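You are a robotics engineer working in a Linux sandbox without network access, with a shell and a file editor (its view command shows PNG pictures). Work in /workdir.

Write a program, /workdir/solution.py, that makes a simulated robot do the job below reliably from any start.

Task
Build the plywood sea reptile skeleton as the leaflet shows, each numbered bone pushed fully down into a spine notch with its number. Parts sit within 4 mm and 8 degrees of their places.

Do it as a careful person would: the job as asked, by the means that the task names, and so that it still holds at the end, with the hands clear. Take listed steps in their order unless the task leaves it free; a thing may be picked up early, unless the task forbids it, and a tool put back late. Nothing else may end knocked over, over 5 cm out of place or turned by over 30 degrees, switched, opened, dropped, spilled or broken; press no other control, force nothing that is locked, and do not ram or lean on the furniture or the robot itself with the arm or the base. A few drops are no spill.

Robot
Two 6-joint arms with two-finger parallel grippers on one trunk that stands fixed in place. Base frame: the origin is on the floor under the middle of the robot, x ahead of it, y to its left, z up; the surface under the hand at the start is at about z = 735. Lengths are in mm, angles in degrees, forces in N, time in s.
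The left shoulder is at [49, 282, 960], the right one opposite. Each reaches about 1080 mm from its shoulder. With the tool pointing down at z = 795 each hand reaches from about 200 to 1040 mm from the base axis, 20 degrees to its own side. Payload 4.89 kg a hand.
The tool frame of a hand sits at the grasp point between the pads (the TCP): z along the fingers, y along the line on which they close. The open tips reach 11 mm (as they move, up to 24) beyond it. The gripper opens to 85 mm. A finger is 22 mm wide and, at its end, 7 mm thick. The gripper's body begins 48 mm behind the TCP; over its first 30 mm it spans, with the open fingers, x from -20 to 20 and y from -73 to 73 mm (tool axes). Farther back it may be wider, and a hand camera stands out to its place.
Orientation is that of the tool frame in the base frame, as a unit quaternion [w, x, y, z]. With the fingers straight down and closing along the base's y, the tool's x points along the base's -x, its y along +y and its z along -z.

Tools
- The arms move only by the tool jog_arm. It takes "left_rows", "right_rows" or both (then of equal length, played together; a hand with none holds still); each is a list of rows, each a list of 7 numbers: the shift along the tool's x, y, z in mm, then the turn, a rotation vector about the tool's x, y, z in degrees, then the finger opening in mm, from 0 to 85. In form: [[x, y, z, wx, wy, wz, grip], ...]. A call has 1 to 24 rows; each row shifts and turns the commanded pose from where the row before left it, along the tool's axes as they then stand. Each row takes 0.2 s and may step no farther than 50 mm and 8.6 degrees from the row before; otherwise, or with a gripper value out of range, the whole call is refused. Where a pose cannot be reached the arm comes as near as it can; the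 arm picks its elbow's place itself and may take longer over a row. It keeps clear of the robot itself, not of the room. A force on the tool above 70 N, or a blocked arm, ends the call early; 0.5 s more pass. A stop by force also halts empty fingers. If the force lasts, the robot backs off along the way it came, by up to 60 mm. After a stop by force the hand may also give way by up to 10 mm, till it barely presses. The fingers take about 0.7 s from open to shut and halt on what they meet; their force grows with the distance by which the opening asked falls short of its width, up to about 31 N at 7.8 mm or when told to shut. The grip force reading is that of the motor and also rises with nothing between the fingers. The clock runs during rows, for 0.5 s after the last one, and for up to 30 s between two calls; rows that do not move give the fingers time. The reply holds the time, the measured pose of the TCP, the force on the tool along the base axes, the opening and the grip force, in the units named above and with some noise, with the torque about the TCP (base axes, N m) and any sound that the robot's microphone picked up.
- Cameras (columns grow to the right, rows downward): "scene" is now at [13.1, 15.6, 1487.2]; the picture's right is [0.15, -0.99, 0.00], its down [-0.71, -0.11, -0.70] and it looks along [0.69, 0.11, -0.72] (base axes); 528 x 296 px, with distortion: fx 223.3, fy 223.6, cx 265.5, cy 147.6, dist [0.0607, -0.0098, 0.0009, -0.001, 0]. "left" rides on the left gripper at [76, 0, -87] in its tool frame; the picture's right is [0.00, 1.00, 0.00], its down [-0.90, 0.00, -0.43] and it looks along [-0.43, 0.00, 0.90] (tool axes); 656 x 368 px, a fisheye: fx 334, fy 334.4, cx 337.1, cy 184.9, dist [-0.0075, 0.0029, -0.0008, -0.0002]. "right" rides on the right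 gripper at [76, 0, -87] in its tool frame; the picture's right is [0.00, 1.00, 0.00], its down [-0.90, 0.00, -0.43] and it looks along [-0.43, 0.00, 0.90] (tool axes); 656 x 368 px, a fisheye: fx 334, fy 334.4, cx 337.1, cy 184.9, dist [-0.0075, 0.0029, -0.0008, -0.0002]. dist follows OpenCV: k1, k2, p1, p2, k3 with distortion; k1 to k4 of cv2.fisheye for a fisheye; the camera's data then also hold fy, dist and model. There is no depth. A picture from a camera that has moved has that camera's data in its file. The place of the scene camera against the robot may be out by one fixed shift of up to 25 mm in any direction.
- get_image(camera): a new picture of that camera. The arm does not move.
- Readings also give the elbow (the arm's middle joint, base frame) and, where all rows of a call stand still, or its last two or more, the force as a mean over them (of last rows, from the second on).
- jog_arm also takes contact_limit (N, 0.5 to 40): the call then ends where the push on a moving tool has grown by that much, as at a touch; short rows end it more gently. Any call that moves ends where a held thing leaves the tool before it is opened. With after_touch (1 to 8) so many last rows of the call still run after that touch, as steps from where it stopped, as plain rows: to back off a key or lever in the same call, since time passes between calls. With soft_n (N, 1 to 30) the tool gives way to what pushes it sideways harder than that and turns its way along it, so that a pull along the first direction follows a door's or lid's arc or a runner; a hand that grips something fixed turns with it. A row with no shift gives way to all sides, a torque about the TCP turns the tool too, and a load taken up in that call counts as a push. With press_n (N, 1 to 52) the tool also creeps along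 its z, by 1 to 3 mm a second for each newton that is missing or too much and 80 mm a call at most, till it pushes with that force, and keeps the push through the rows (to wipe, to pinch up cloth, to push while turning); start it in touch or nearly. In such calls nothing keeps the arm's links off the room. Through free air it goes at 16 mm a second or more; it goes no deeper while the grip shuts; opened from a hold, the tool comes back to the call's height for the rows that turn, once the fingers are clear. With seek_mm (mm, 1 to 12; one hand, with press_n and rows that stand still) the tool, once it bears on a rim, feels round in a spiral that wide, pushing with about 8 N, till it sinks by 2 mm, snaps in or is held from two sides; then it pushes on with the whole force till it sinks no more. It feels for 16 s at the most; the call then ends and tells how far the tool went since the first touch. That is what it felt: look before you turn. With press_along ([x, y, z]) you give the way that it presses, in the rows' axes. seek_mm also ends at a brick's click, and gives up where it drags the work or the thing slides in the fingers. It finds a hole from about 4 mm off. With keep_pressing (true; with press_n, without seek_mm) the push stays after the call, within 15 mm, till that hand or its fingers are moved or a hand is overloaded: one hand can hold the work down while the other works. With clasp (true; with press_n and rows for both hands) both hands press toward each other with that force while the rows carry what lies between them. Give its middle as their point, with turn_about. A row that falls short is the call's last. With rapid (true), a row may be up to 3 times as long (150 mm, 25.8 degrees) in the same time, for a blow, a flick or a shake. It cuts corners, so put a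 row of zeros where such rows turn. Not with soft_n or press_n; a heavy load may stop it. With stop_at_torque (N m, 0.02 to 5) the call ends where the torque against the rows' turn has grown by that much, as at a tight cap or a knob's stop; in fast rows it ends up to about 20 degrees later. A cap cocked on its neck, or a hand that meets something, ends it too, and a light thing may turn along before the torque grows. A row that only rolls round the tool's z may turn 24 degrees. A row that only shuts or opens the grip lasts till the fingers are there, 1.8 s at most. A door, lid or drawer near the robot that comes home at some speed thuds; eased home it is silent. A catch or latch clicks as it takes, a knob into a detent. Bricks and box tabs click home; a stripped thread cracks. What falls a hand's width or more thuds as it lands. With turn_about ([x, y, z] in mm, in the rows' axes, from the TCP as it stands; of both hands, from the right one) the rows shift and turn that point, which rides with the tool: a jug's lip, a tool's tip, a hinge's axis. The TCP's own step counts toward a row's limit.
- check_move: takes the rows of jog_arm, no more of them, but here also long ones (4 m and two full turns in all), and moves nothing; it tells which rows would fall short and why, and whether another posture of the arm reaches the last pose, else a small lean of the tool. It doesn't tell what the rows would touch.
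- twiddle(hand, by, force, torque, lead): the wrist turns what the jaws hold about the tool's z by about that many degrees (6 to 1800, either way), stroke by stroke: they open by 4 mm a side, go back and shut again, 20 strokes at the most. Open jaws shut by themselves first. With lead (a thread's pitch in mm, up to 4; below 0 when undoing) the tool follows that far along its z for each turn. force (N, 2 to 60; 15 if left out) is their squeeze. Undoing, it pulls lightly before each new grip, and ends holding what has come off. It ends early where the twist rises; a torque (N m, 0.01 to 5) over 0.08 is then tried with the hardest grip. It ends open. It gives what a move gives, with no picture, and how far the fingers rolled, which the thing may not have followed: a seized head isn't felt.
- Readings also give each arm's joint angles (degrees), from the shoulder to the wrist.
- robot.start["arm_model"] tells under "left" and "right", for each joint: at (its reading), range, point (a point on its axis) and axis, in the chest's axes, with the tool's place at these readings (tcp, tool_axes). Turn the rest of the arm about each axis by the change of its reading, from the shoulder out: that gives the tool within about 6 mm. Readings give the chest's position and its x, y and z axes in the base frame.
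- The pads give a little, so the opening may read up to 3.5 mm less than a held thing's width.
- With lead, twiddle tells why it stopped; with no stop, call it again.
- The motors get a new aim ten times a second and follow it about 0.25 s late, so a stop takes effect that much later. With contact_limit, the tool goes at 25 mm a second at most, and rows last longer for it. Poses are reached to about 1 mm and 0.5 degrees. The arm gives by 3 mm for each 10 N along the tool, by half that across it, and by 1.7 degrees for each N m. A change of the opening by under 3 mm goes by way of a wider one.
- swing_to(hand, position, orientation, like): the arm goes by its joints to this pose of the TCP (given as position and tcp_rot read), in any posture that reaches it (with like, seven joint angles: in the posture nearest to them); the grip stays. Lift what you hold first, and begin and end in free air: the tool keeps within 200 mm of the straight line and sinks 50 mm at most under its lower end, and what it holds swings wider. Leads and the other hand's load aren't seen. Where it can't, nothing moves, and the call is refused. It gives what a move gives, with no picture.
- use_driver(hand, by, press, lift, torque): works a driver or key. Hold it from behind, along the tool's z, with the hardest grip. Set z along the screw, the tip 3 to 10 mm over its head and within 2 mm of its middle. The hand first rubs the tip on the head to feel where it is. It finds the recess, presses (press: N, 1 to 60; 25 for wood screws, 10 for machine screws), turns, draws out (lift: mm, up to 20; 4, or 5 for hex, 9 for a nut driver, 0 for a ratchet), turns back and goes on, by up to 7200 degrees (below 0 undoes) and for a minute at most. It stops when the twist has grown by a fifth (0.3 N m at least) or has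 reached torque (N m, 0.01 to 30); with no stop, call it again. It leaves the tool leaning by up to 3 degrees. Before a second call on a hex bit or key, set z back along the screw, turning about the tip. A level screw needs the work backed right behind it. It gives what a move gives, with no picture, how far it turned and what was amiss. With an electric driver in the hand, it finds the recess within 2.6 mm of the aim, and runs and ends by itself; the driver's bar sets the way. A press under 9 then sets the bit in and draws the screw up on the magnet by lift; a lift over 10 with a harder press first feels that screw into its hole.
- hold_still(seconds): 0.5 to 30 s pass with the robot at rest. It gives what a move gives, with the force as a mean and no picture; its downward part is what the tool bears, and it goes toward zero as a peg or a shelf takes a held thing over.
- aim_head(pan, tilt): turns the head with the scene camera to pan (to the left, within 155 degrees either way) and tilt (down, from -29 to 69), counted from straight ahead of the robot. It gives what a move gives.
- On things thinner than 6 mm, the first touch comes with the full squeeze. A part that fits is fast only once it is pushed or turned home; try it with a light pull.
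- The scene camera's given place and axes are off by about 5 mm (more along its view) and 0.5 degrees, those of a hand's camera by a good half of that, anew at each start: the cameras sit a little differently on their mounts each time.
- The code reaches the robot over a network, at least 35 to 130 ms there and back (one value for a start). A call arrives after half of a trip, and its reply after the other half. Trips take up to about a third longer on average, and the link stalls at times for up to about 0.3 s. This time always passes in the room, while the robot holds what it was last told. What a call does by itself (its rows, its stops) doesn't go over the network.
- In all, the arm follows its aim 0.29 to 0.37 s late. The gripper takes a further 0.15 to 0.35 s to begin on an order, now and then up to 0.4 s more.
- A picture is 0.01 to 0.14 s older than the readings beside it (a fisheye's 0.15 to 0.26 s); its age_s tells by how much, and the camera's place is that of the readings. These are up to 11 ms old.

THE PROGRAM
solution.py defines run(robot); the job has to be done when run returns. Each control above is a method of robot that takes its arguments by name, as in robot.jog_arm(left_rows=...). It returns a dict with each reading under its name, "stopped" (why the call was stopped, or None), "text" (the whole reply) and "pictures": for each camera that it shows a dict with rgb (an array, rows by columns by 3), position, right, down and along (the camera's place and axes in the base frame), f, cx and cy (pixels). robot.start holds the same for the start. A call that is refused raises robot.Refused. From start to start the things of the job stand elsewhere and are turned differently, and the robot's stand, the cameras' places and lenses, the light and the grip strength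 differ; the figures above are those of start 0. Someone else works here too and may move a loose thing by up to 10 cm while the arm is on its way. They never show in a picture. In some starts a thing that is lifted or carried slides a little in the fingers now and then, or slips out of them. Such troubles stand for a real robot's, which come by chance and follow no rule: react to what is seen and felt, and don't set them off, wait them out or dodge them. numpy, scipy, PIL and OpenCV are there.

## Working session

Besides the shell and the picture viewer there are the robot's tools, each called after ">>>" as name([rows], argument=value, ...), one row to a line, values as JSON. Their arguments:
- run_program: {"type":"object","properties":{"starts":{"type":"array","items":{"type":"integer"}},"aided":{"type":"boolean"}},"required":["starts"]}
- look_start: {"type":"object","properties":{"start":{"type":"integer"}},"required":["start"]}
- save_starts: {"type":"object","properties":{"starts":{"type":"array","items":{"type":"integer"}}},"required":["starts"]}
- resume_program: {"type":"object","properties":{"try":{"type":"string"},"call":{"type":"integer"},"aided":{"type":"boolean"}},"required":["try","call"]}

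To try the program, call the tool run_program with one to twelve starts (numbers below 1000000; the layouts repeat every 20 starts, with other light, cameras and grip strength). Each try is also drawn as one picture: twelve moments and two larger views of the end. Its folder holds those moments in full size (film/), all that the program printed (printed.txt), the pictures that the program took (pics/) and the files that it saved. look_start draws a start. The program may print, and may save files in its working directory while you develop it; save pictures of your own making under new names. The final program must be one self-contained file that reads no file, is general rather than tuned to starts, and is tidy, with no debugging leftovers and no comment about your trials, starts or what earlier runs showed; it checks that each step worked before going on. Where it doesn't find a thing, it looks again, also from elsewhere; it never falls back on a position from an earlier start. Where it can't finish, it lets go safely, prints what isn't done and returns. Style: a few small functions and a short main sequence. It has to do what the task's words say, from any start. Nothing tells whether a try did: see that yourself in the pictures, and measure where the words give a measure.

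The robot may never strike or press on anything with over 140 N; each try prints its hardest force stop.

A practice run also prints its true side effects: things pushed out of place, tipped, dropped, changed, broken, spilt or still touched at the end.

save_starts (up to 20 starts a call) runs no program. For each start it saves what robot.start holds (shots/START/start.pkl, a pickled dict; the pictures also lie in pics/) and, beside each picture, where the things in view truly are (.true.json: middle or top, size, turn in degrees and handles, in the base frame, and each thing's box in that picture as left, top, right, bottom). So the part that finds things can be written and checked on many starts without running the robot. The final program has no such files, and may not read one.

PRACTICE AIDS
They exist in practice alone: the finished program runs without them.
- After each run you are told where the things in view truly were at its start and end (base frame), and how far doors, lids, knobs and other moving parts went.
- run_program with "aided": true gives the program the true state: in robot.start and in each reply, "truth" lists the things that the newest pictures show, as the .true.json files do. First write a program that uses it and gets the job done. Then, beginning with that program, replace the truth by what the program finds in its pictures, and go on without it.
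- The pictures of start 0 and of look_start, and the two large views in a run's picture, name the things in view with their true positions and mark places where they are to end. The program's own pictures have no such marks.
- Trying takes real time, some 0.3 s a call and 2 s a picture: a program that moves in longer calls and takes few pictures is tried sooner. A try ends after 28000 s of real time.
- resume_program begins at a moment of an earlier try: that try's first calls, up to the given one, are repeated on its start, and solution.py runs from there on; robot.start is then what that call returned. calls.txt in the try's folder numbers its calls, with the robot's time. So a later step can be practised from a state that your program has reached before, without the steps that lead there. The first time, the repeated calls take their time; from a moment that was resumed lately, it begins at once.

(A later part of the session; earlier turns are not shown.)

```bash
cd /workdir; for s in 40 53 55 28 32 11 22; do echo "== $s"; grep -E "FORCED|TROUBLE|DRAG|dragged|LOCATE|located|PRESS|STRAIGHT|INSPECT|SET DOWN|END|STOP|NO PLAN" runs/018_start$s/log.txt | cut -c1-170; done | head -230
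```

```text
== 40
[165   258] STOP stopped in row 16 (left hand): the held thing left the tool; the commanded pose is now the measured one
[165   258] TROUBLE in travel : the stand slipped out of the left hand
[167   261] INSPECT
[186   284] LOCATE stand near [745.06  87.91 845.38]
[216   321]   located [ 798.32  162.13  745.86  -36.32   58.3  -103.24] (14.9s)
[229   356] TROUBLE in travel : the stand slipped out of the left hand
[230   358] STOP stopped in row 2 (left hand): the held thing left the tool; the commanded pose is now the measured one
[231   359] INSPECT
[249   378] LOCATE stand near [743.68  87.01 820.51]
[279   415]   located [744.65  73.76 746.18 -89.96  -2.28   1.2 ] (14.7s)
[405   593] STOP stopped in row 10 (right hand): the held thing left the tool; the commanded pose is now the measured one
[405   593] TROUBLE in travel : the rib 5 slipped out of the right hand
[407   596] INSPECT
[426   620] LOCATE rib 5 near [730.24  52.09 941.88]
[453   656]   located [778.48  23.95 796.41  -0.07  -0.65 179.59] (20.3s)
[506   747] FORCED DROP rib 5 at [718.6  -78.8  941.03]
[508   751] TROUBLE in travel : the rib 5 slipped out of the right hand
[510   754] INSPECT
[529   777] LOCATE rib 5 near [719.34 -80.03 890.64]
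[563   825]   located [718.71 -79.12 796.28  -0.21   0.27 179.14] (32.6s)
[563   825] FORCED DRAG
[563   825]   DRAG right lean 0 at [714.39 -78.09 810.27   0.   180.     0.  ] by [37.5  64.95  0.  ] (1.3s)
[571   869]   dragged; expect [756.24 -14.2  784.28] (1.5s)
[571   869] LOCATE rib 5 near [756.24 -14.2  784.28]
[602   906]   located [719.21 -22.34 746.19 -89.72   0.25  -0.31] (41.9s)
[741  1129] FORCED DROP rib 3 at [759.42  14.88 920.2 ]
[743  1136] TROUBLE in travel : the rib 3 slipped out of the left hand
[745  1139] INSPECT
[763  1158] LOCATE rib 3 near [758.69  15.87 877.04]
[793  1202]   located [692.81  31.46 760.   -71.88 -29.67  56.05] (25.0s)
[793  1202] FORCED DRAG
[793  1202]   DRAG left lean 30 at [ 701.15   33.84  787.33   -0.   -150.     -0.  ] by [64.95 37.5   0.  ] (1.7s)
[804  1244]   dragged; expect [760.13  67.32 759.18] (1.9s)
[804  1244] LOCATE rib 3 near [760.13  67.32 759.18]
[835  1283]   located [692.81  31.46 759.9  -71.93 -29.7   56.21] (26.0s)
[1129  1714] STOP stopped in row 13 (right hand): the held thing left the tool; the commanded pose is now the measured one
[1129  1714] TROUBLE in travel : the neck bone slipped out of the right hand
[1131  1718] INSPECT
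[1150  1742] LOCATE neck bone near [ 614.56 -108.96  945.58]
[1184  1800]   located [ 581.65 -216.42  751.84   84.8   -84.14  -54.47] (44.4s)
[1233  1913] STOP stopped in row 9 (left hand): the held thing left the tool; the commanded pose is now the measured one
[1233  1913] TROUBLE in travel : the neck bone slipped out of the left hand
[1235  1916] INSPECT
[1254  1941] LOCATE neck bone near [780.44 199.41 918.65]
[1281  1992]   located [801.15 199.76 759.55  -0.34   0.29 179.4 ] (38.3s)
[1384  2170] FORCED PRESS
[1384  2170] PRESS HOME [200.     0.    75.    -0.4    4.3    0.29]
[1397  2187] INSPECT
[1417  2216] INSPECT
[1436  2270] END real 3319 cpu 643 rss MB 614
== 53
[490   625] FORCED DROP rib 4 at [ 716.3  -174.5   908.07]
[492   628] TROUBLE in travel : the rib 4 slipped out of the right hand
[494   631] INSPECT
[513   653] LOCATE rib 4 near [ 713.78 -175.54  860.5 ]
[544   698]   located [ 715.16 -175.49  787.38   -0.36    0.34  179.49] (22.7s)
[624   814] FORCED DROP flipper pair at [780.97 287.11 849.3 ]
[626   819] TROUBLE in travel : the flipper pair slipped out of the left hand
[628   822] LOCATE flipper pair near [781.   287.59 805.23]
[659   862]   located [ 783.89  322.6   783.78    0.12   -0.03 -102.02] (40.0s)
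[746  1010] TROUBLE in travel : the tail bone slipped out of the left hand
[747  1011] STOP stopped in row 1 (left hand): the held thing left the tool; the commanded pose is now the measured one
[748  1013] INSPECT
[766  1034] LOCATE tail bone near [ 754.51 -139.09  789.95]
[801  1086]   located [ 748.65 -132.66  756.61   -0.33    0.    178.25] (25.2s)
[998  1357] FORCED PRESS
[998  1357] PRESS HOME [200.     0.    75.    -0.64   4.01   0.41]
[1011  1372] INSPECT
[1031  1395] INSPECT
[1050  1434] END real 2033 cpu 307 rss MB 603
== 55
[365   483] FORCED DROP rib 3 at [ 672.75 -150.02  869.9 ]
[367   489] TROUBLE in travel : the rib 3 slipped out of the right hand
[369   492] INSPECT
[388   518] LOCATE rib 3 near [ 672.84 -148.57  825.97]
[421   559]   located [ 681.6  -178.61  746.13   31.3   108.65  108.58] (25.1s)
[473   656] FORCED DROP rib 3 at [648.85  31.34 968.34]
[475   661] TROUBLE in travel : the rib 3 slipped out of the left hand
[477   665] INSPECT
[496   688] LOCATE rib 3 near [645.9   32.21 929.21]
[524   728]   located [690.04  57.11 777.79  -0.29   0.02   0.07] (20.9s)
[524   728] FORCED DRAG
[524   728]   DRAG left lean 0 at [695.24  56.1  800.18   0.   180.     0.  ] by [ 0. 20.  0.] (1.1s)
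[531   759]   dragged; expect [690.04  77.09 774.79] (1.3s)
[531   759] LOCATE rib 3 near [690.04  77.09 774.79]
[562   799]   located [689.71  94.57 745.92 -90.13  -0.6    0.1 ] (20.7s)
[1007  1430] FORCED PRESS
[1007  1430] PRESS HOME [200.     0.    75.     0.51   4.55   0.23]
[1020  1450] INSPECT
[1039  1474] INSPECT
[1058  1514] END real 2105 cpu 298 rss MB 536
== 28
[138   213] FORCED DROP stand at [859.45 277.95 871.82]
[140   217] TROUBLE in travel : the stand slipped out of the left hand
[142   220] LOCATE stand near [861.89 275.97 821.31]
[170   254]   located [886.76 347.56 743.89   0.02   0.13  73.73] (12.0s)
[183   282] TROUBLE in travel : the stand slipped out of the left hand
[184   283] STOP stopped in row 1 (left hand): the held thing left the tool; the commanded pose is now the measured one
[185   285] INSPECT
[203   303] LOCATE stand near [797.72 104.43 818.94]
[233   339]   located [822.78 156.99 745.98  89.18  13.8   14.71] (14.7s)
[246   375] TROUBLE in travel : the right hand finds no clear way
[246   375] SET DOWN stand
[262   392] INSPECT
[360   522] FORCED DROP spine at [896.12  84.03 859.9 ]
[362   526] TROUBLE in travel : the spine slipped out of the left hand
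[364   529] INSPECT
[383   555] LOCATE spine near [895.3  110.9  865.57]
[404   580]   located [900.61 100.48 754.89  -0.12  -0.11  90.02] (13.8s)
[404   580] FORCED DRAG
[404   580] TROUBLE in drag : no hand can get at the spine
[664   916] STOP stopped in row 1 (right hand): the held thing left the tool; the commanded pose is now the measured one
[664   916] TROUBLE in travel : the rib 4 slipped out of the right hand
[666   920] INSPECT
[685   944] LOCATE rib 4 near [830.39 -24.17 805.97]
[711   995]   located [830.98 -24.32 787.26  -0.27  -0.02  -0.77] (30.5s)
[1040  1441] FORCED PRESS
[1040  1441] PRESS HOME [200.     0.    75.     0.03   4.22  -0.23]
[1053  1460] INSPECT
[1072  1482] INSPECT
[1091  1522] END real 2079 cpu 296 rss MB 611
== 32
[ 80   110] LOCATE skull near [656.1   98.19 738.22]
[187   290]   located [ 443.41 -331.97  738.57   -2.74   -9.99   18.85] (46.4s)
[389   542] TROUBLE in put : the spine does not go in
[389   542] SET DOWN spine
[405   559] INSPECT
[518   698] FORCED DROP rib 5 at [ 631.  -335.7  912.2]
[520   701] TROUBLE in travel : the rib 5 slipped out of the right hand
[522   704] LOCATE rib 5 near [ 630.57 -335.95  862.42]
[556   743]   located [ 630.51 -335.35  796.15    0.04    0.08   89.59] (15.3s)
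[556   743] FORCED DRAG
[556   743]   DRAG right lean 0 at [ 631.53 -331.    810.15   46.59 -173.87   -0.  ] by [-64.95 -37.5    0.  ] (1.0s)
[564   770]   dragged; expect [ 565.55 -372.86  784.15] (1.2s)
[564   770] LOCATE rib 5 near [ 565.55 -372.86  784.15]
[595   806]   located [ 630.58 -335.66  796.09    0.06    0.2    89.75] (24.7s)
[679   936] FORCED DROP rib 3 at [637.28  -1.   869.3 ]
[681   942] TROUBLE in travel : the rib 3 slipped out of the right hand
[683   946] INSPECT
[702   969] LOCATE rib 3 near [637.59  -2.45 826.14]
[733  1016]   located [642.6  -38.09 745.94 -87.98  22.65 -23.01] (30.3s)
[1155  1590] FORCED PRESS
[1155  1590] PRESS HOME [200.     0.    75.    -0.44   4.78  -0.39]
[1169  1615] INSPECT
[1188  1640] INSPECT
[1207  1703] END real 2473 cpu 367 rss MB 533
== 11
[120   182] FORCED DROP stand at [696.24 197.02 872.99]
[122   187] TROUBLE in travel : the stand slipped out of the left hand
[124   190] LOCATE stand near [696.48 195.87 822.06]
[158   229]   located [717.5  255.92 744.03   0.07   0.03  69.89] (13.7s)
[158   229] FORCED DRAG
[158   229]   DRAG left lean 0 at [713.68 248.26 813.21   0.   180.     0.  ] by [-20.   0.   0.] (0.7s)
[166   253]   dragged; expect [697.55 255.89 795.53] (0.8s)
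[166   253] LOCATE stand near [697.55 255.89 795.53]
[200   290]   located [715.32 245.79 746.11  56.05 -76.63 -85.5 ] (14.5s)
[282   412] FORCED DROP spine at [646.9    1.4  835.99]
[284   416] TROUBLE in travel : the spine slipped out of the right hand
[286   419] INSPECT
[305   441] LOCATE spine near [646.24  28.87 839.01]
[335   476]   located [646.65  20.87 743.97   0.15  -0.08  90.17] (19.7s)
[335   476] FORCED DRAG
[335   476]   DRAG left lean 0 at [647.66  25.06 802.94   0.   180.     0.  ] by [20.  0.  0.] (0.9s)
[361   523]   dragged; expect [666.67  27.61 788.48] (1.1s)
[361   523] LOCATE spine near [666.67  27.61 788.48]
[392   557]   located [650.1   21.23 746.19  69.63  68.8   68.79] (20.0s)
[589   810] FORCED DROP rib 3 at [580.19 264.31 919.4 ]
[591   815] TROUBLE in travel : the rib 3 slipped out of the left hand
[593   818] LOCATE rib 3 near [578.22 265.92 879.81]
[623   852]   located [601.91 308.89 771.91 -31.92  27.31 -77.59] (27.4s)
[623   852] FORCED DRAG
[623   852]   DRAG left lean 30 at [ 602.21  303.28  797.99   -0.   -150.     -0.  ] by [ -0. -75.   0.] (2.9s)
[639   902]   dragged; expect [600.06 233.6  769.57] (3.3s)
[639   902] LOCATE rib 3 near [600.06 233.6  769.57]
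[673   941]   located [602.55 308.36 772.28 -31.44  26.96 -77.44] (43.8s)
[1109  1570] FORCED PRESS
[1109  1570] PRESS HOME [200.     0.    75.     0.49   3.98  -0.14]
[1123  1592] INSPECT
[1142  1614] INSPECT
[1161  1682] END real 2390 cpu 439 rss MB 554
== 22
[185   284] FORCED DROP spine at [524.96  25.51 909.63]
[187   288] TROUBLE in travel : the spine slipped out of the right hand
[189   292] INSPECT
[208   316] LOCATE spine near [524.81  52.08 915.74]
[238   353]   located [586.16  41.5  743.73  -0.33  -0.52  89.95] (18.9s)
[291   438] FORCED DROP rib 5 at [670.35 -32.38 860.2 ]
[293   444] TROUBLE in travel : the rib 5 slipped out of the right hand
[295   447] INSPECT
[315   473] LOCATE rib 5 near [670.26 -31.78 809.18]
[349   520]   located [710.21 -35.04 746.01  31.27 108.84 109.2 ] (31.6s)
[424   654] FORCED DROP rib 5 at [ 616.75 -281.04  936.7 ]
[426   658] TROUBLE in travel : the rib 5 slipped out of the right hand
[428   662] LOCATE rib 5 near [ 615.18 -280.71  886.02]
[461   699]   located [ 611.51 -337.36  796.38    0.02    0.15  -90.11] (14.1s)
[608   906] TROUBLE in pick : the rib 4 slipped out of the right hand
[609   907] STOP stopped in row 1 (right hand): the held thing left the tool; the commanded pose is now the measured one
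[610   909] LOCATE rib 4 near [ 611.98 -244.41  807.11]
[644   951]   located [ 611.55 -243.59  787.08   -0.11    0.02  -90.08] (23.9s)
[1011  1465] FORCED PRESS
[1011  1465] PRESS HOME [200.     0.    75.     0.52   3.8   -0.27]
[1025  1487] INSPECT
[1044  1509] INSPECT
[1063  1551] END real 2158 cpu 314 rss MB 553
```

View /workdir/runs/018_start40/film.png

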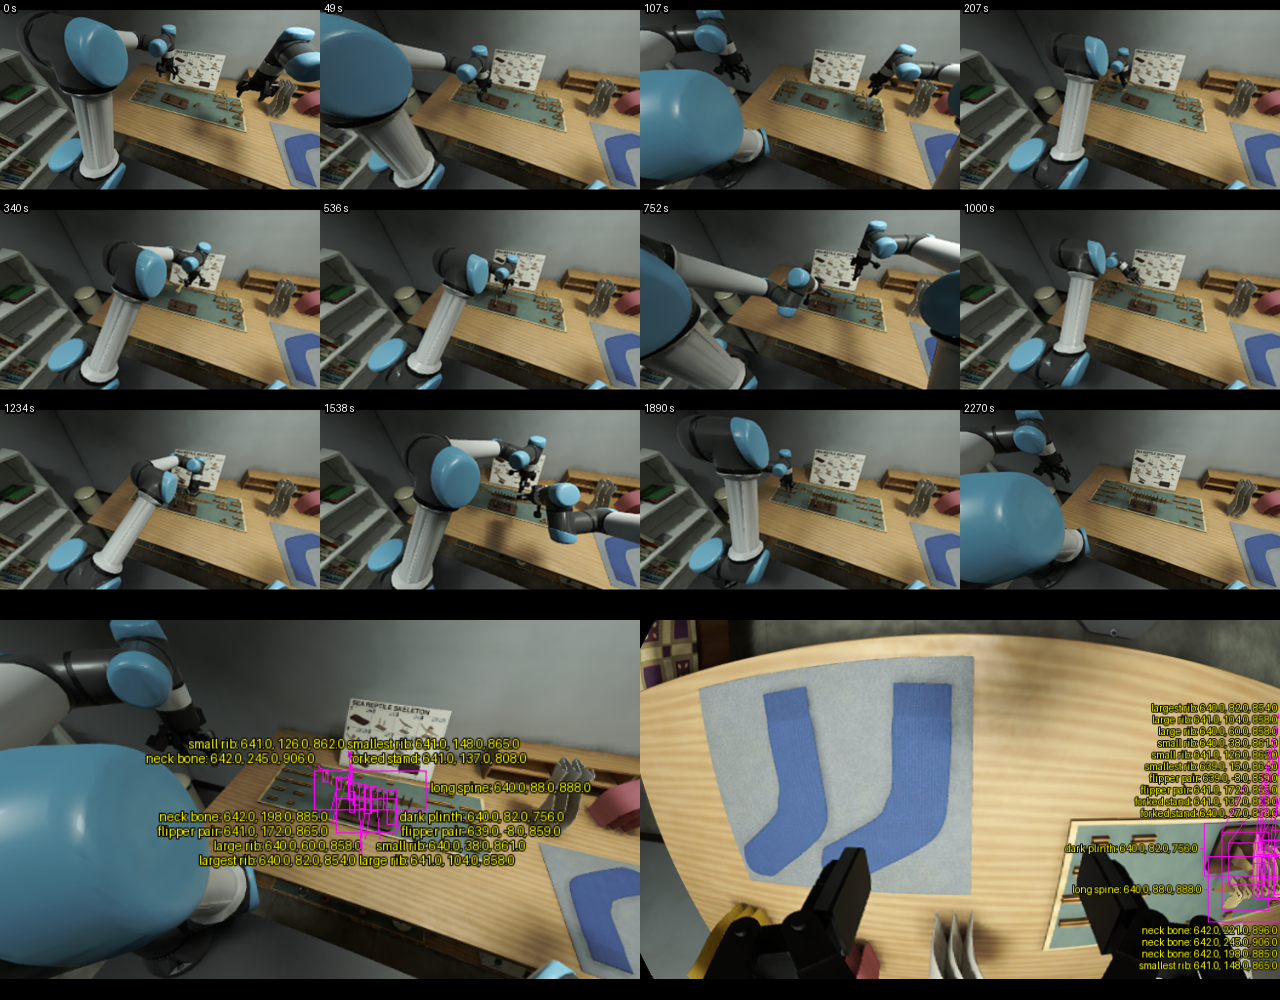

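```bash
cd /workdir && cat dev/lg.sh; echo "== 28"; dev/lg.sh 018_start28 233 300 | cut -c1-220; echo "== 32"; dev/lg.sh 018_start32 290 470 | cut -c1-200
```

```text
#!/bin/bash
# lg.sh run from to
sed -n "$2,$3p" /workdir/runs/$1/log.txt | sed -E 's/ +/ /g; s/\[ /[/g; s/ \]/]/g; s/ \([0-9.]+s\)//' | cut -c1-${W:-160}
== 28
[549 769] fit rib 3 v1 0.68 d[0.33 0.2 -0.1 0.06 0.08 0.13]
[553 773] creep True to 0.0: off [0.43 -0.91 0.59] F [-0.2, -0.1, -0.4]
[557 777] fit rib 3 v1 0.84 d[0.35 -0.48 0.78 -0.4 -0.4 0.14] slid [0.35 -0.03 0.28 -0.37 -0.4 0.14]
[557 777] picked width 14.4
[557 777] put on spine at [692.28 99.7 844.34 -0.05 -0.54 -90.42]
[563 787] fit spine v2 0.72 d[-0.06 0.18 -0.28 0.16 0.09 0.09] offseat [0.44 -0.72 0.89 0.56 -0.12 -0.01]
[563 787] fit rib 3 v2 0.78 d[0.43 -0.12 -0.11 0.17 -0.23 0.02] slid [0.43 -0.16 0.17 -0.2 -0.23 0.02]
[564 789] creep True to 27.0: off [-0.31 -0.54 26.94] F [-0.4, 0.7, 0.0]
[565 790] creep True to 26.0: off [0.59 -0.34 25.84] F [0.0, -0.1, 0.0]
[566 790] creep True to 26.0: off [0.49 -0.34 25.74] F [0.1, -0.3, -1.3]
[567 791] creep True to 26.0: off [-0.21 -0.44 26.94] F [-0.6, 0.1, 0.9]
[570 794] creep True to 17.5: off [0.19 0.66 17.94] F [-0.4, 0.5, -0.4]
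[573 795] fit spine v2 0.72 d[0.14 -0. -0.02 -0.2 -0.02 -0.04] offseat [0.58 -0.73 0.87 0.36 -0.14 -0.06]
[573 795] fit rib 3 v2 0.74 d[0.39 -0.01 -0.03 0.02 -0.41 0.1] slid [0.39 -0.17 0.14 -0.18 -0.41 0.1]
[574 797] creep True to 17.5: off [0.39 -0.5 16.56] F [-0.5, 0.2, -0.1]
[575 798] creep True to 17.5: off [-0.11 0. 18.26] F [-0.1, 0.4, 0.1]
[575 798] insert True attempt 0 off [0.05 -0.01 18.26 -0.16 -0.04 0.14] watchers 2
[581 802] fit spine v2 0.72 d[-0.17 -0.15 0.08 0.03 0.01 0.01] offseat [0.4 -0.87 0.95 0.4 -0.14 -0.05]
[581 802] fit rib 3 v2 0.69 d[0.08 0.15 0.76 -0.34 -0.29 -0.04] offseat [0.08 0.15 0.76 -0.34 -0.29 -0.04]
[581 802] put done
[581 802] PLAN rib 3 #8 try 1 at [714.8 485.01 778.34 0.04 0.08 90.]
[581 802] plan left grip [0. 0. 38.5 127.28 127.28 0.] span 14.0 lean 0/0 out [0. 0. 28.] to spine [66. 0. 24.2 0. 0. 90.]
[585 809] fit rib 3 v1 0.68 d[-0.19 -0.22 -0.17 0.02 -0.23 0.34]
[589 814] creep True to 0.0: off [-0.28 -0.28 -0.56] F [0.5, -0.6, 0.3]
[593 817] fit rib 3 v1 0.76 d[0.08 0.63 0.78 0.83 -0.56 -0.39] slid [0.08 0.33 1.35 0.81 -0.56 -0.39]
[593 817] picked width 14.8
[593 817] put on spine at [692.31 99.79 844.12 0. -0.48 -90.36]
[601 837] fit spine v2 0.73 d[0.15 0.12 -0.21 -0.16 0.08 0.07] offseat [0.55 -0.75 0.74 0.23 -0.06 0.02]
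[601 837] fit rib 3 v2 0.80 d[0.02 -0.04 -0.17 0.08 -0.59 -0.53] slid [0.02 0.3 1.17 0.89 -0.58 -0.54]
[602 839] creep True to 27.0: off [0.58 -0.26 27.82] F [0.2, -0.2, -0.1]
[603 840] creep True to 26.0: off [0.18 0.94 25.62] F [0.7, 0.2, 0.0]
[604 841] creep True to 26.0: off [0.28 0.04 25.72] F [-0.1, 0.6, -0.4]
[607 844] creep True to 17.5: off [-0.82 -0.16 17.22] F [0.1, 0.1, -0.9]
[610 845] fit spine v2 0.71 d[0.56 0.2 -0.13 -0.03 0.04 -0.01] offseat [1.11 -0.55 0.61 0.2 -0.02 0.01]
[610 845] fit rib 3 v2 0.79 d[0.03 -0.09 -0.13 -0.06 -0.49 -0.44] slid [0.03 0.21 1.04 0.82 -0.49 -0.44]
[611 846] creep True to 17.5: off [-0.05 0.5 17.26] F [-0.2, 0.2, 0.0]
[611 846] insert True attempt 0 off [0.17 0.62 17.26 0.28 -0.3 0.03] watchers 2
[617 851] fit spine v2 0.74 d[-0.46 -0.33 0.32 -0.17 -0.03 0.01] offseat [0.65 -0.88 0.92 0.03 -0.05 0.02]
[617 851] fit rib 3 v2 0.78 d[0.16 0.07 0.39 -0.11 0.18 -0.7] offseat [0.16 0.07 0.39 -0.11 0.18 -0.7]
[617 851] put done
[617 851] PLAN rib 4 #9 try 1 at [779.79 -189.98 787.49 0.04 0.08 90.]
[617 851] plan right grip [0. 0. 38.5 127.28 127.28 0.] span 14.0 lean 0/0 out [0. 0. 28.] to spine [-44. 0. 24.9 -0. -0. -90.]
[621 861] fit rib 4 v1 0.71 d[0.27 -0.16 -0.05 0.01 0.2 0.08]
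[625 866] creep True to 0.0: off [-0.21 -0.34 -0.24] F [0.2, -0.2, 0.3]
[629 870] fit rib 4 v1 0.85 d[0.57 0.11 0.14 -0.09 -0.96 -0.41] slid [0.57 -0.12 0.28 -0.12 -0.96 -0.41]
[629 870] picked width 14.5
[629 870] put on spine at [692.31 99.54 844.09 -0.21 -0.12 -90.29]
[635 881] fit spine v2 0.72 d[-0.2 0.26 0.06 0.53 -0.12 -0.07] offseat [0.46 -0.62 0.98 0.56 -0.17 -0.05]
[635 881] fit rib 4 v2 0.78 d[0.63 -0.02 0.11 0.05 -0.62 -0.37] slid [0.63 -0.14 0.38 -0.07 -0.62 -0.37]
[636 884] creep True to 27.0: off [0.16 -0.1 27.48] F [0.0, -0.1, -0.2]
[637 885] creep True to 26.0: off [-0.24 0.2 25.58] F [-1.0, -0.2, 0.0]
[640 887] creep True to 17.5: off [-0.14 -0. 17.28] F [-0.8, -0.3, -0.4]
[643 888] fit spine v2 0.71 d[-0.01 0.05 -0.02 0. 0.01 0.02] offseat [0.45 -0.57 0.96 0.56 -0.16 -0.03]
[643 888] fit rib 4 v2 0.69 d[0.54 0.05 0.11 0.04 -0.87 -0.44] slid [0.54 -0.09 0.49 -0.02 -0.87 -0.44]
[643 888] insert True attempt 0 off [-0.09 0.01 17.71 -0.17 -0.35 -0.56] watchers 2
[649 894] fit spine v2 0.71 d[0.03 -0.19 0.11 -0.1 0.02 -0.] offseat [0.48 -0.76 1.07 0.46 -0.14 -0.03]
[649 894] fit rib 4 v2 0.72 d[0.09 0.08 0.21 -0.34 -0.26 0.29] offseat [0.09 0.08 0.21 -0.34 -0.26 0.29]
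[649 894] put done
[649 894] PLAN rib 4 #10 try 1 at [844.79 -284.99 787.44 0.04 0.08 90.]
[649 894] plan right grip [0. 0. 38.5 127.28 127.28 0.] span 14.0 lean 0/0 out [0. 0. 28.] to spine [44. 0. 25.2 -0. -0. -90.]
[653 902] fit rib 4 v1 0.76 d[0.24 -0.09 0.18 -0.1 -0.24 0.11]
[657 906] creep True to 0.0: off [0.23 -0.4 0.38] F [1.0, -0.5, 0.9]
[661 910] fit rib 4 v1 0.79 d[0.6 -0.03 -0.05 -0.03 -0.2 -0.21] slid [0.6 0.18 -0.02 -0.06 -0.2 -0.21]
[661 910] picked width 14.4
[661 910] put on spine at [692.43 99.72 844.24 0.05 -0.53 -90.34]
[664 916] STOP stopped in row 1 (right hand): the held thing left the tool; the commanded pose is now the measured one
[664 916] TROUBLE in travel : the rib 4 slipped out of the right hand
[666 920] INSPECT
== 32
[615 861] creep True to 26.0: off [0.35 -0.59 25.86] F [1.0, 0.1, 0.0]
[616 862] creep True to 26.0: off [0.35 0.51 25.86] F [-1.2, -0.6, -0.6]
[617 863] creep True to 26.0: off [0.35 0.51 25.96] F [-0.3, 0.4, 0.5]
[618 864] creep True to 26.0: off [0.35 0.51 25.96] F [-0.5, 0.4, 0.5]
[619 865] creep True to 26.0: off [0.35 0.51 25.96] F [0.1, -0.1, -0.4]
[620 866] creep True to 26.0: off [0.35 0.31 26.06] F [-0.1, -0.5, 0.0]
[623 868] creep True to 17.5: off [0.05 0.61 17.06] F [0.1, 0.0, -0.5]
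[626 870] fit spine v2 0.72 d[0.43 0.11 -0.01 0.1 -0.02 0.02] offseat [0.64 1.4 0.42 -0.02 0.07 -0.32]
[626 870] fit rib 5 v2 0.83 d[0.47 0.08 0.12 -0. 0.24 0.08] slid [0.47 0.19 0.59 0.14 0.23 0.08]
[626 870] insert True attempt 0 off [-0.06 0. 17.29 0.07 0.14 0.1] watchers 2
[632 875] fit spine v2 0.72 d[-0.19 -0.25 -0.07 -0.18 -0. -0.03] offseat [0.44 1.15 0.35 -0.2 0.07 -0.35]
[632 875] fit rib 5 v2 0.72 d[-0.07 0.02 -0.28 0.09 0.05 -0.08] offseat [-0.07 0.02 -0.28 0.09 0.05 -0.08]
[632 875] put done
[632 875] PLAN rib 6 #6 try 1 at [695.9 -225.66 805. 0.04 0.01 89.86]
[632 875] plan right grip [0. 0. 38.5 127.28 127.28 0.] span 14.0 lean 0/0 out [0. 0. 28.] to spine [0. 0. 27. 0. 0. 90.]
[636 884] fit rib 6 v1 0.79 d[-0.21 -0.15 -0.09 -0.12 -0.08 0.02]
[640 888] creep True to 0.0: off [-0.09 0.74 -0.42] F [0.4, 0.0, -0.6]
[644 892] fit rib 6 v1 0.80 d[0.04 -0.01 0.33 0.17 0.51 0.17] slid [0.04 1.13 0.95 0.09 0.51 0.17]
[644 892] picked width 14.8
[644 892] put on spine at [544.11 50.58 844.05 0.01 -0.11 89.39]
[650 903] fit spine v2 0.72 d[-0.35 0.06 -0.01 -0. 0.02 -0.02] offseat [0.1 1.21 0.34 -0.21 0.09 -0.36]
[650 903] fit rib 6 v2 0.80 d[0.26 0.11 0.25 0.03 0.85 0.2] slid [0.26 1.24 1.2 0.12 0.85 0.2]
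[651 905] creep True to 27.0: off [-0.1 0.48 26.55] F [-0.6, -0.2, -0.6]
[654 908] creep True to 17.5: off [1.1 -0.52 16.85] F [-0.6, -0.2, 0.5]
[657 909] fit spine v2 0.73 d[-0.03 -0.11 0.09 1.21 -0. 0.14] offseat [0.07 1.1 0.43 1. 0.09 -0.22]
[657 909] fit rib 6 v2 0.80 d[0.3 0.11 0.14 -0.01 0.77 0.18] slid [0.3 1.35 1.34 0.11 0.77 0.18]
[658 911] creep True to 17.5: off [-0.85 0.01 17.74] F [0.1, 0.6, 0.3]
[659 912] creep True to 17.5: off [-0.75 0.01 17.74] F [0.5, 0.8, 0.1]
[660 913] creep True to 17.5: off [-0.65 0.11 17.04] F [-0.4, -0.5, -0.2]
[661 914] creep True to 17.5: off [-0.45 0.21 18.14] F [0.2, -0.8, 0.0]
[661 914] insert True attempt 0 off [0.72 -0.31 18.12 -0.15 0.13 0.34] watchers 2
[667 919] fit spine v2 0.71 d[-0.01 -0.02 -0.05 -1.1 0.06 -0.13] offseat [0.06 1.08 0.38 -0.1 0.15 -0.35]
[667 919] fit rib 6 v2 0.75 d[0.16 -0.18 0.17 0.04 0.32 0.22] offseat [0.16 -0.18 0.17 0.04 0.32 0.22]
[667 919] put done
[667 919] PLAN rib 3 #7 try 1 at [565.55 -340.42 777.95 0.1 0.09 89.63]
[667 919] plan right grip [0. 0. 38.5 127.28 127.28 0.] span 14.0 lean 0/0 out [0. 0. 28.] to spine [66. 0. 24.2 0. 0. 90.]
[671 927] fit rib 3 v1 0.65 d[0.13 0.29 -0.09 0.01 0.11 0.35]
[675 932] creep True to 0.0: off [-0.25 0.61 0.04] F [-0.2, 0.4, 0.1]
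[679 936] fit rib 3 v1 0.78 d[0.13 -0.28 0.27 0.54 0.46 -0.43] slid [0.13 -0.44 0.33 0.67 0.46 -0.42]
[679 936] picked width 15.0
[679 936] put on spine at [544.18 50.2 844.09 0.03 0.03 89.38]
[679 936] FORCED DROP rib 3 at [637.28 -1. 869.3]
[681 942] TROUBLE in travel : the rib 3 slipped out of the right hand
[683 946] INSPECT
[702 969] fit plinth v6 0.72 d[-0.04 -0.7 0.57 -0.48 -0.09 -0.08] offseat [-0.7 -0.25 -0.91 -0.59 0.04 -0.2]
[702 969] fit stand v6 0.71 d[0.22 -0.36 -0.11 -0.12 0.07 0.24] offseat [-0.41 -0.53 0.83 -0.22 -0.44 -0.58]
[702 969] fit stand v6 0.69 d[0.31 0.09 -0.2 0.09 -0.03 0.41] offseat [0.21 0.21 0.71 0.07 -0.56 -0.02]
[702 969] fit spine v6 0.70 d[-0.08 -0.12 -0.84 -0.51 -0.19 0.11] offseat [-0.02 0.96 -0.46 -0.61 -0.04 -0.24]
[702 969] fit rib 5 v6 0.72 d[0.21 -0.12 -0.1 0.42 -0.24 -0.23] offseat [0.21 -0.12 -0.1 0.42 -0.14 -0.2]
[702 969] fit rib 5 v6 0.74 d[-0.17 0.11 0.04 0.15 0.09 -0.13] offseat [-0.17 0.11 0.04 0.25 0.14 -0.21]
[702 969] fit rib 6 v6 0.75 d[0.1 -0.17 0.14 0.18 -0.32 -0.04] offseat [0.1 -0.17 0.14 0.22 -0. 0.18]
[702 969] inspected; placed 7
[702 969] LOCATE rib 3 near [637.59 -2.45 826.14]
[733 1016] cloud 42262 from 10 views about [637.59 -2.45 840.06]
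[733 1016] fit rib 3? v10 0.87 d[0.16 -2.19 -0.18 -0.11 0.79 -0.43]
[733 1016] fit rib 3? v10 0.87 d[0.08 0.24 0.03 -2. -2.07 0.31]
[733 1016] fit rib 3? v10 0.87 d[-0.64 4.05 0.25 -0.13 -3.16 0.01]
[733 1016] fit rib 3? v10 0.87 d[1.25 0.5 -0.24 -1.45 -1.32 -1.46]
[733 1016] fit rib 3? v10 0.87 d[-1.22 -1.27 1.53 2.96 -1.87 3.68]
[733 1016] fit rib 3? v10 0.87 d[-1.69 -3.39 -1.2 -2.15 -3.98 3.04]
[733 1016] located [642.6 -38.09 745.94 -87.98 22.65 -23.01]
[733 1016] PLAN rib 3 #7 try 2 at [642.6 -38.09 745.94 -87.98 22.65 -23.01]
[733 1016] regrip places 50 1
[733 1016] plan right grip [-0.25 -23.12 24.71 -90.73 90.73 52.38] span 14.5 lean 30/60 out [0. 0. 28.] to spine [-66. 0. 23.8 -0. -0. -90.]
[737 1051] fit rib 3 v1 0.92 d[-0.05 -0.15 -0.18 -0.21 -0.05 0.11]
[741 1055] creep True to 0.0: off [-0.25 -0.1 1.09] F [-0.7, 0.5, 1.0]
[745 1059] fit rib 3 v1 0.88 d[-1.39 -0.35 -0.29 -0.41 1.65 0.22] slid [-1.39 0.76 -0.23 -0.81 1.65 0.22]
[745 1059] picked width 14.4
[745 1059] put on spine at [544.44 50.32 843.82 0.09 -0.07 89.41]
[751 1072] fit spine v2 0.70 d[0.12 0.22 0.11 -0.35 -0.02 -0.1] offseat [0.11 1.18 -0.35 -0.96 -0.06 -0.34]
[751 1072] fit rib 3 v2 0.74 d[-1.36 0.46 0.39 0.16 1.36 0.05] slid [-1.36 1.23 0.15 -0.65 1.36 0.04]
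[752 1073] creep True to 27.0: off [0.14 -0.91 26.86] F [-0.7, 1.2, 0.7]
[753 1074] creep True to 26.0: off [0.34 0.39 25.56] F [0.1, 0.3, -0.1]
[754 1075] creep True to 26.0: off [0.34 0.39 26.76] F [0.1, 0.5, -0.3]
[755 1076] creep True to 26.0: off [0.14 0.29 25.76] F [-0.1, -0.7, 0.5]
[758 1079] creep True to 17.5: off [0.24 0.29 17.86] F [0.7, -0.2, 0.1]
[761 1080] fit spine v2 0.69 d[0.11 -0.05 0.01 -0.11 -0.07 0.05] offseat [0.21 1.13 -0.34 -1.06 -0.12 -0.29]
[761 1080] fit rib 3 v2 0.75 d[-1.29 -0.24 -0.2 -0.14 1.21 0.09] slid [-1.29 0.99 -0.05 -0.79 1.21 0.08]
[761 1080] insert True attempt 0 off [0.57 -0.06 17.53 -0.43 -0.45 -0.04] watchers 2
[767 1085] fit spine v2 0.69 d[-0.12 -0.02 0.15 0.22 0.1 0.01] offseat [0.09 1.11 -0.19 -0.84 -0.02 -0.29]
[767 1085] fit rib 3 v2 0.74 d[0.16 -0.21 -0.13 -0.28 0.37 0.11] offseat [0.16 -0.21 -0.13 -0.28 0.37 0.11]
[767 1085] put done
[767 1085] PLAN rib 3 #8 try 1 at [567.53 434.68 778.31 0.04 0.01 89.86]
[767 1085] plan left grip [0. 0. 38.5 127.28 127.28 0.] span 14.0 lean 0/0 out [0. 0. 28.] to spine [66. 0. 24.2 -0. -0. -90.]
[771 1094] fit rib 3 v1 0.71 d[-0.3 0.11 -0.09 0.04 0.04 0.15]
[775 1098] creep True to 0.0: off [0.92 -1.18 -0.51] F [0.0, 0.7, 0.5]
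[779 1102] fit rib 3 v1 0.77 d[0.43 0.09 0.26 -0.13 -0.45 -0.21] slid [0.43 1.08 0.67 -0.18 -0.45 -0.21]
[779 1102] picked width 14.9
[779 1102] put on spine at [544.29 50.42 844.09 -0.11 -0.24 89.37]
[786 1116] fit spine v2 0.74 d[-0.04 -0.19 -0.17 0.01 0.03 0.02] offseat [0.05 0.92 -0.36 -0.84 0. -0.27]
[786 1116] fit rib 3 v2 0.75 d[0.35 -0.12 -0.11 0.27 -0.54 -0.31] slid [0.35 0.96 0.56 0.09 -0.54 -0.31]
[787 1118] creep True to 27.0: off [0.45 -0.72 26.87] F [0.1, 1.0, 0.2]
[788 1119] creep True to 26.0: off [0.55 -0.62 27.07] F [-0.2, 0.0, -0.8]
[789 1120] creep True to 26.0: off [0.45 -0.52 25.67] F [-0.5, 0.0, 0.1]
[790 1121] creep True to 26.0: off [0.25 -0.12 25.77] F [0.0, 0.6, 0.4]
[793 1124] creep True to 17.5: off [0.25 0.28 17.37] F [0.2, -0.3, 0.4]
[796 1125] fit spine v2 0.74 d[0.49 -0.14 0.01 -0.1 0.01 -0.01] offseat [0.53 0.77 -0.34 -0.94 0.02 -0.28]
[796 1125] fit rib 3 v2 0.74 d[0.34 0.09 0.15 -0.05 -0.38 -0.36] slid [0.34 1.05 0.71 0.04 -0.38 -0.36]
[796 1125] insert True attempt 0 off [0.34 0.1 17.52 0.13 0.08 -0.21] watchers 2
[802 1130] fit spine v2 0.74 d[-0.24 0.14 -0.02 0.16 -0.07 0.04] offseat [0.3 0.92 -0.36 -0.78 -0.05 -0.23]
[802 1130] fit rib 3 v2 0.77 d[0.1 0.2 0.35 -0.15 0.3 0.01] offseat [0.1 0.2 0.35 -0.15 0.3 0.01]
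[802 1130] put done
[802 1130] PLAN rib 4 #9 try 1 at [630.8 -240.45 787.1 0.11 0.1 89.74]
[802 1130] plan right grip [0. 0. 38.5 127.28 127.28 0.] span 14.0 lean 0/0 out [0. 0. 28.] to spine [44. 0. 25.2 0. 0. 90.]
[806 1138] fit rib 4 v1 0.69 d[-0.01 -0.07 -0.31 -0.02 0.24 0.16]
[810 1142] creep True to 0.0: off [-0.74 -0.09 0.11] F [0.4, 0.4, -0.4]
[814 1146] fit rib 4 v1 0.85 d[0.43 0.19 0.12 1.23 -0.79 -0.11] slid [0.43 -0.63 0.01 1.11 -0.79 -0.11]
[814 1146] picked width 14.5
[814 1146] put on spine at [544.48 50.63 843.92 -0.04 -0.21 89.42]
[822 1162] fit spine v2 0.71 d[-0.21 0.19 0.12 -0.14 0. 0.01] offseat [0.09 1.11 -0.25 -0.92 -0.05 -0.22]
[822 1162] fit rib 4 v2 0.77 d[0.58 0.39 0.69 -0.18 -0.2 -0.03] slid [0.58 -0.25 0.71 0.93 -0.2 -0.03]
[823 1164] creep True to 27.0: off [0.87 0.76 26.9] F [0.3, -0.1, -0.1]
[824 1165] creep True to 26.0: off [1.07 0.46 26.] F [-0.5, 0.5, 0.2]
[825 1166] creep True to 26.0: off [0.07 0.56 26.] F [-0.1, 0.1, -0.5]
[826 1166] creep True to 26.0: off [-0.13 -0.24 25.8] F [-0.7, -0.7, -0.3]
[829 1169] creep True to 17.5: off [0.07 -0.14 17.6] F [0.7, 0.3, -0.2]
[832 1170] fit spine v2 0.72 d[0.03 0.1 -0.02 -0.06 -0.02 0.03] offseat [0.12 1.21 -0.27 -0.98 -0.07 -0.2]
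[832 1170] fit rib 4 v2 0.74 d[0.54 0.12 0.16 -0.16 -0.28 -0.17] slid [0.54 -0.13 0.87 0.76 -0.28 -0.17]
[832 1170] insert True attempt 0 off [-0.24 0.16 17.87 -0.27 -0.16 0.21] watchers 2
[838 1176] fit spine v2 0.71 d[-0.06 0.04 0.07 0.1 0.03 -0.03] offseat [0.06 1.25 -0.21 -0.88 -0.04 -0.23]
[838 1176] fit rib 4 v2 0.68 d[-0.03 -0.03 0.24 0.13 -0.17 -0.37] offseat [-0.03 -0.03 0.24 0.13 -0.17 -0.37]
[838 1176] put done
[838 1176] PLAN rib 4 #10 try 1 at [695.46 -335.6 787.19 0.08 0.2 89.7]
[838 1176] plan right grip [0. 0. 38.5 127.28 127.28 0.] span 14.0 lean 0/0 out [0. 0. 28.] to spine [-44. 0. 24.9 0. 0. 90.]
[842 1183] fit rib 4 v1 0.77 d[-0.03 -0.15 -0.26 -0.26 -0.01 0.04]
[846 1187] creep True to 0.0: off [-0.46 -0.11 -1.23] F [0.4, 0.7, 0.5]
[850 1191] fit rib 4 v1 0.81 d[0.2 0.3 0.68 0.08 0.53 0.17] slid [0.2 -0.26 1.71 -0.23 0.53 0.17]
[850 1191] picked width 14.9
[850 1191] put on spine at [544.14 50.39 844.08 -0.12 -0.29 89.42]
[856 1201] fit spine v2 0.68 d[-0.14 -0.13 0.02 -0.06 0.03 -0.02] offseat [-0.08 1.13 -0.18 -0.94 -0.01 -0.25]
[856 1201] fit rib 4 v2 0.79 d[0.32 0.2 0.23 0.03 0.68 0.15] slid [0.32 -0.06 1.94 -0.19 0.68 0.15]
[857 1203] creep True to 27.0: off [-0.13 0.07 27.1] F [0.3, 0.0, -0.8]
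[858 1204] creep True to 26.0: off [-0.13 0.97 25.6] F [-0.4, 0.5, -0.4]
[859 1205] creep True to 26.0: off [-1.03 0.77 26.5] F [0.3, 1.0, -0.4]
[860 1206] creep True to 26.0: off [-1.03 -0.43 25.1] F [0.9, 0.1, 0.3]
[861 1207] creep True to 26.0: off [0.07 0.37 25.9] F [1.0, -0.2, 0.1]
[864 1210] creep True to 17.5: off [-0.13 -0.43 17.1] F [0.0, -0.9, 0.3]
[867 1210] fit spine v2 0.68 d[0.09 0.05 0.01 0.15 -0.02 0.04] offseat [0.01 1.18 -0.17 -0.79 -0.03 -0.21]
[867 1210] fit rib 4 v2 0.73 d[0.34 -0.08 -0.08 0.07 0.54 0.2] slid [0.34 -0.14 1.86 -0.13 0.54 0.2]
[867 1210] insert True attempt 0 off [-0.05 0.3 17.02 0.07 0.46 0.03] watchers 2
[873 1216] fit spine v2 0.70 d[-0.09 0.15 0.07 -0.12 0.01 -0.02] offseat [-0.07 1.33 -0.1 -0.91 -0.02 -0.23]
[873 1216] fit rib 4 v2 0.70 d[0.03 -0.14 -0.14 0.05 0.01 0.53] offseat [0.03 -0.14 -0.14 0.05 0.01 0.53]
[873 1216] put done
[873 1216] PLAN flipper pair #11 try 1 at [627.42 389.52 784.26 0.04 0.01 89.86]
[873 1216] plan left grip [0. 0. 38.5 127.28 127.28 0.] span 14.0 lean 0/0 out [0. 0. 28.] to spine [-90. 0. 22. -0. -0. -90.]
[877 1224] fit flipper pair v1 0.65 d[-0.23 -0.28 -0.67 0.36 0.11 -0.15]
[881 1229] creep True to 0.0: off [-0.37 0.94 -0.49] F [-0.4, 0.7, 0.4]
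[885 1233] fit flipper pair v1 0.78 d[-0.03 -0.21 -0.12 -0.02 -0.22 0.3] slid [-0.03 -0.63 0.37 -0.08 -0.22 0.3]
[885 1233] picked width 14.7
[885 1233] put on spine at [544.07 50.26 844.18 -0.17 -0.29 89.43]
[894 1254] fit spine v2 0.73 d[0.19 -0.23 -0.23 0.29 -0.1 0.1] offseat [0.12 1.1 -0.33 -0.63 -0.11 -0.13]
[894 1254] fit flipper pair v2 0.85 d[0.05 0.59 0.64 -0.33 0.06 0.08] slid [0.05 -0.03 1.01 -0.41 0.06 0.08]
[895 1256] creep True to 27.0: off [0.35 0.37 26.73] F [-0.5, -0.9, 0.3]
[898 1259] creep True to 17.5: off [-0.15 -0.43 16.73] F [0.6, 0.5, -0.3]
[901 1260] fit spine v2 0.75 d[0.05 0.01 0.04 -0.13 0.01 -0.05] offseat [0.17 1.11 -0.28 -0.76 -0.11 -0.18]
[901 1260] fit flipper pair v2 0.84 d[0.06 -0.05 -0.1 0.01 0.04 0.14] slid [0.06 -0.09 0.91 -0.4 0.04 0.14]
[902 1262] creep True to 17.5: off [-0.03 -0.36 17.58] F [-0.5, -0.4, -0.8]
[902 1262] insert True attempt 0 off [-0.05 -0.41 17.58 -0.17 0.1 0.02] watchers 2
[908 1266] fit spine v2 0.78 d[0.01 -0.11 -0.03 0.04 0. 0.03] offseat [0.18 1. -0.31 -0.72 -0.1 -0.15]
[908 1266] fit flipper pair v2 0.87 d[0.15 -0.03 -0.02 -0.18 0.14 -0.07] offseat [0.15 -0.03 -0.02 -0.18 0.14 -0.07]
[908 1266] put done
[908 1266] PLAN flipper pair #12 try 1 at [692.42 389.36 784.22 0.04 0.01 89.86]
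[908 1266] plan left grip [0. 0. 38.5 127.28 127.28 0.] span 14.0 lean 0/0 out [0. 0. 28.] to spine [90. 0. 27. -0. -0. -90.]
[912 1273] fit flipper pair v1 0.74 d[-0.38 -0.27 -0.58 0.08 0.13 -0.2]
[916 1278] creep True to 0.0: off [0.74 -0.55 0.37] F [0.2, 0.8, 0.0]
[920 1282] fit flipper pair v1 0.80 d[0.35 -0.26 0.04 -0.06 -0.42 0.49] slid [0.35 0.58 -0.42 -0.07 -0.42 0.49]
[920 1282] picked width 15.1
[920 1282] put on spine at [544.4 50.52 843.97 0.05 -0.21 89.51]
[926 1292] fit spine v2 0.74 d[0.01 -0.17 0.02 -0.12 0.1 -0.07] offseat [0.2 0.83 -0.28 -0.84 -0. -0.23]
[926 1292] fit flipper pair v2 0.82 d[0.19 0.64 0.77 -0.13 -0.3 0.31] slid [0.19 1.22 0.34 -0.19 -0.3 0.31]
[927 1294] creep True to 27.0: off [-1.41 0.89 26.95] F [0.7, 0.4, 0.8]
[928 1295] creep True to 26.0: off [-0.41 0.99 26.15] F [0.1, -0.5, -0.3]
[929 1296] creep True to 26.0: off [-0.31 -0.11 25.05] F [0.3, 0.9, 0.3]
[932 1299] creep True to 17.5: off [-0.21 -0.11 18.15] F [-1.3, 0.2, 0.7]
[935 1300] fit spine v2 0.74 d[-0.07 0.22 0.21 -0.22 -0. -0.02] offseat [0.13 1.05 -0.08 -1.06 -0.01 -0.24]
[935 1300] fit flipper pair v2 0.84 d[0.22 0.08 0.15 -0.02 -0.32 0.35] slid [0.22 1.29 0.49 -0.22 -0.32 0.35]
[935 1300] insert True attempt 0 off [-0.07 0.19 18. 0.18 0.54 0.02] watchers 2
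[941 1306] fit spine v2 0.75 d[0.11 -0.05 -0.18 0.29 -0.04 0.04] offseat [0.24 1. -0.26 -0.77 -0.05 -0.2]
[941 1306] fit flipper pair v2 0.82 d[-0.25 0.02 -0.04 -0.04 0.05 -0.1] offseat [-0.25 0.02 -0.04 -0.04 0.05 -0.1]
[941 1306] put done
[941 1306] PLAN tail bone #13 try 1 at [505.57 -335.28 756.1 -0.19 -0.31 89.13]
```

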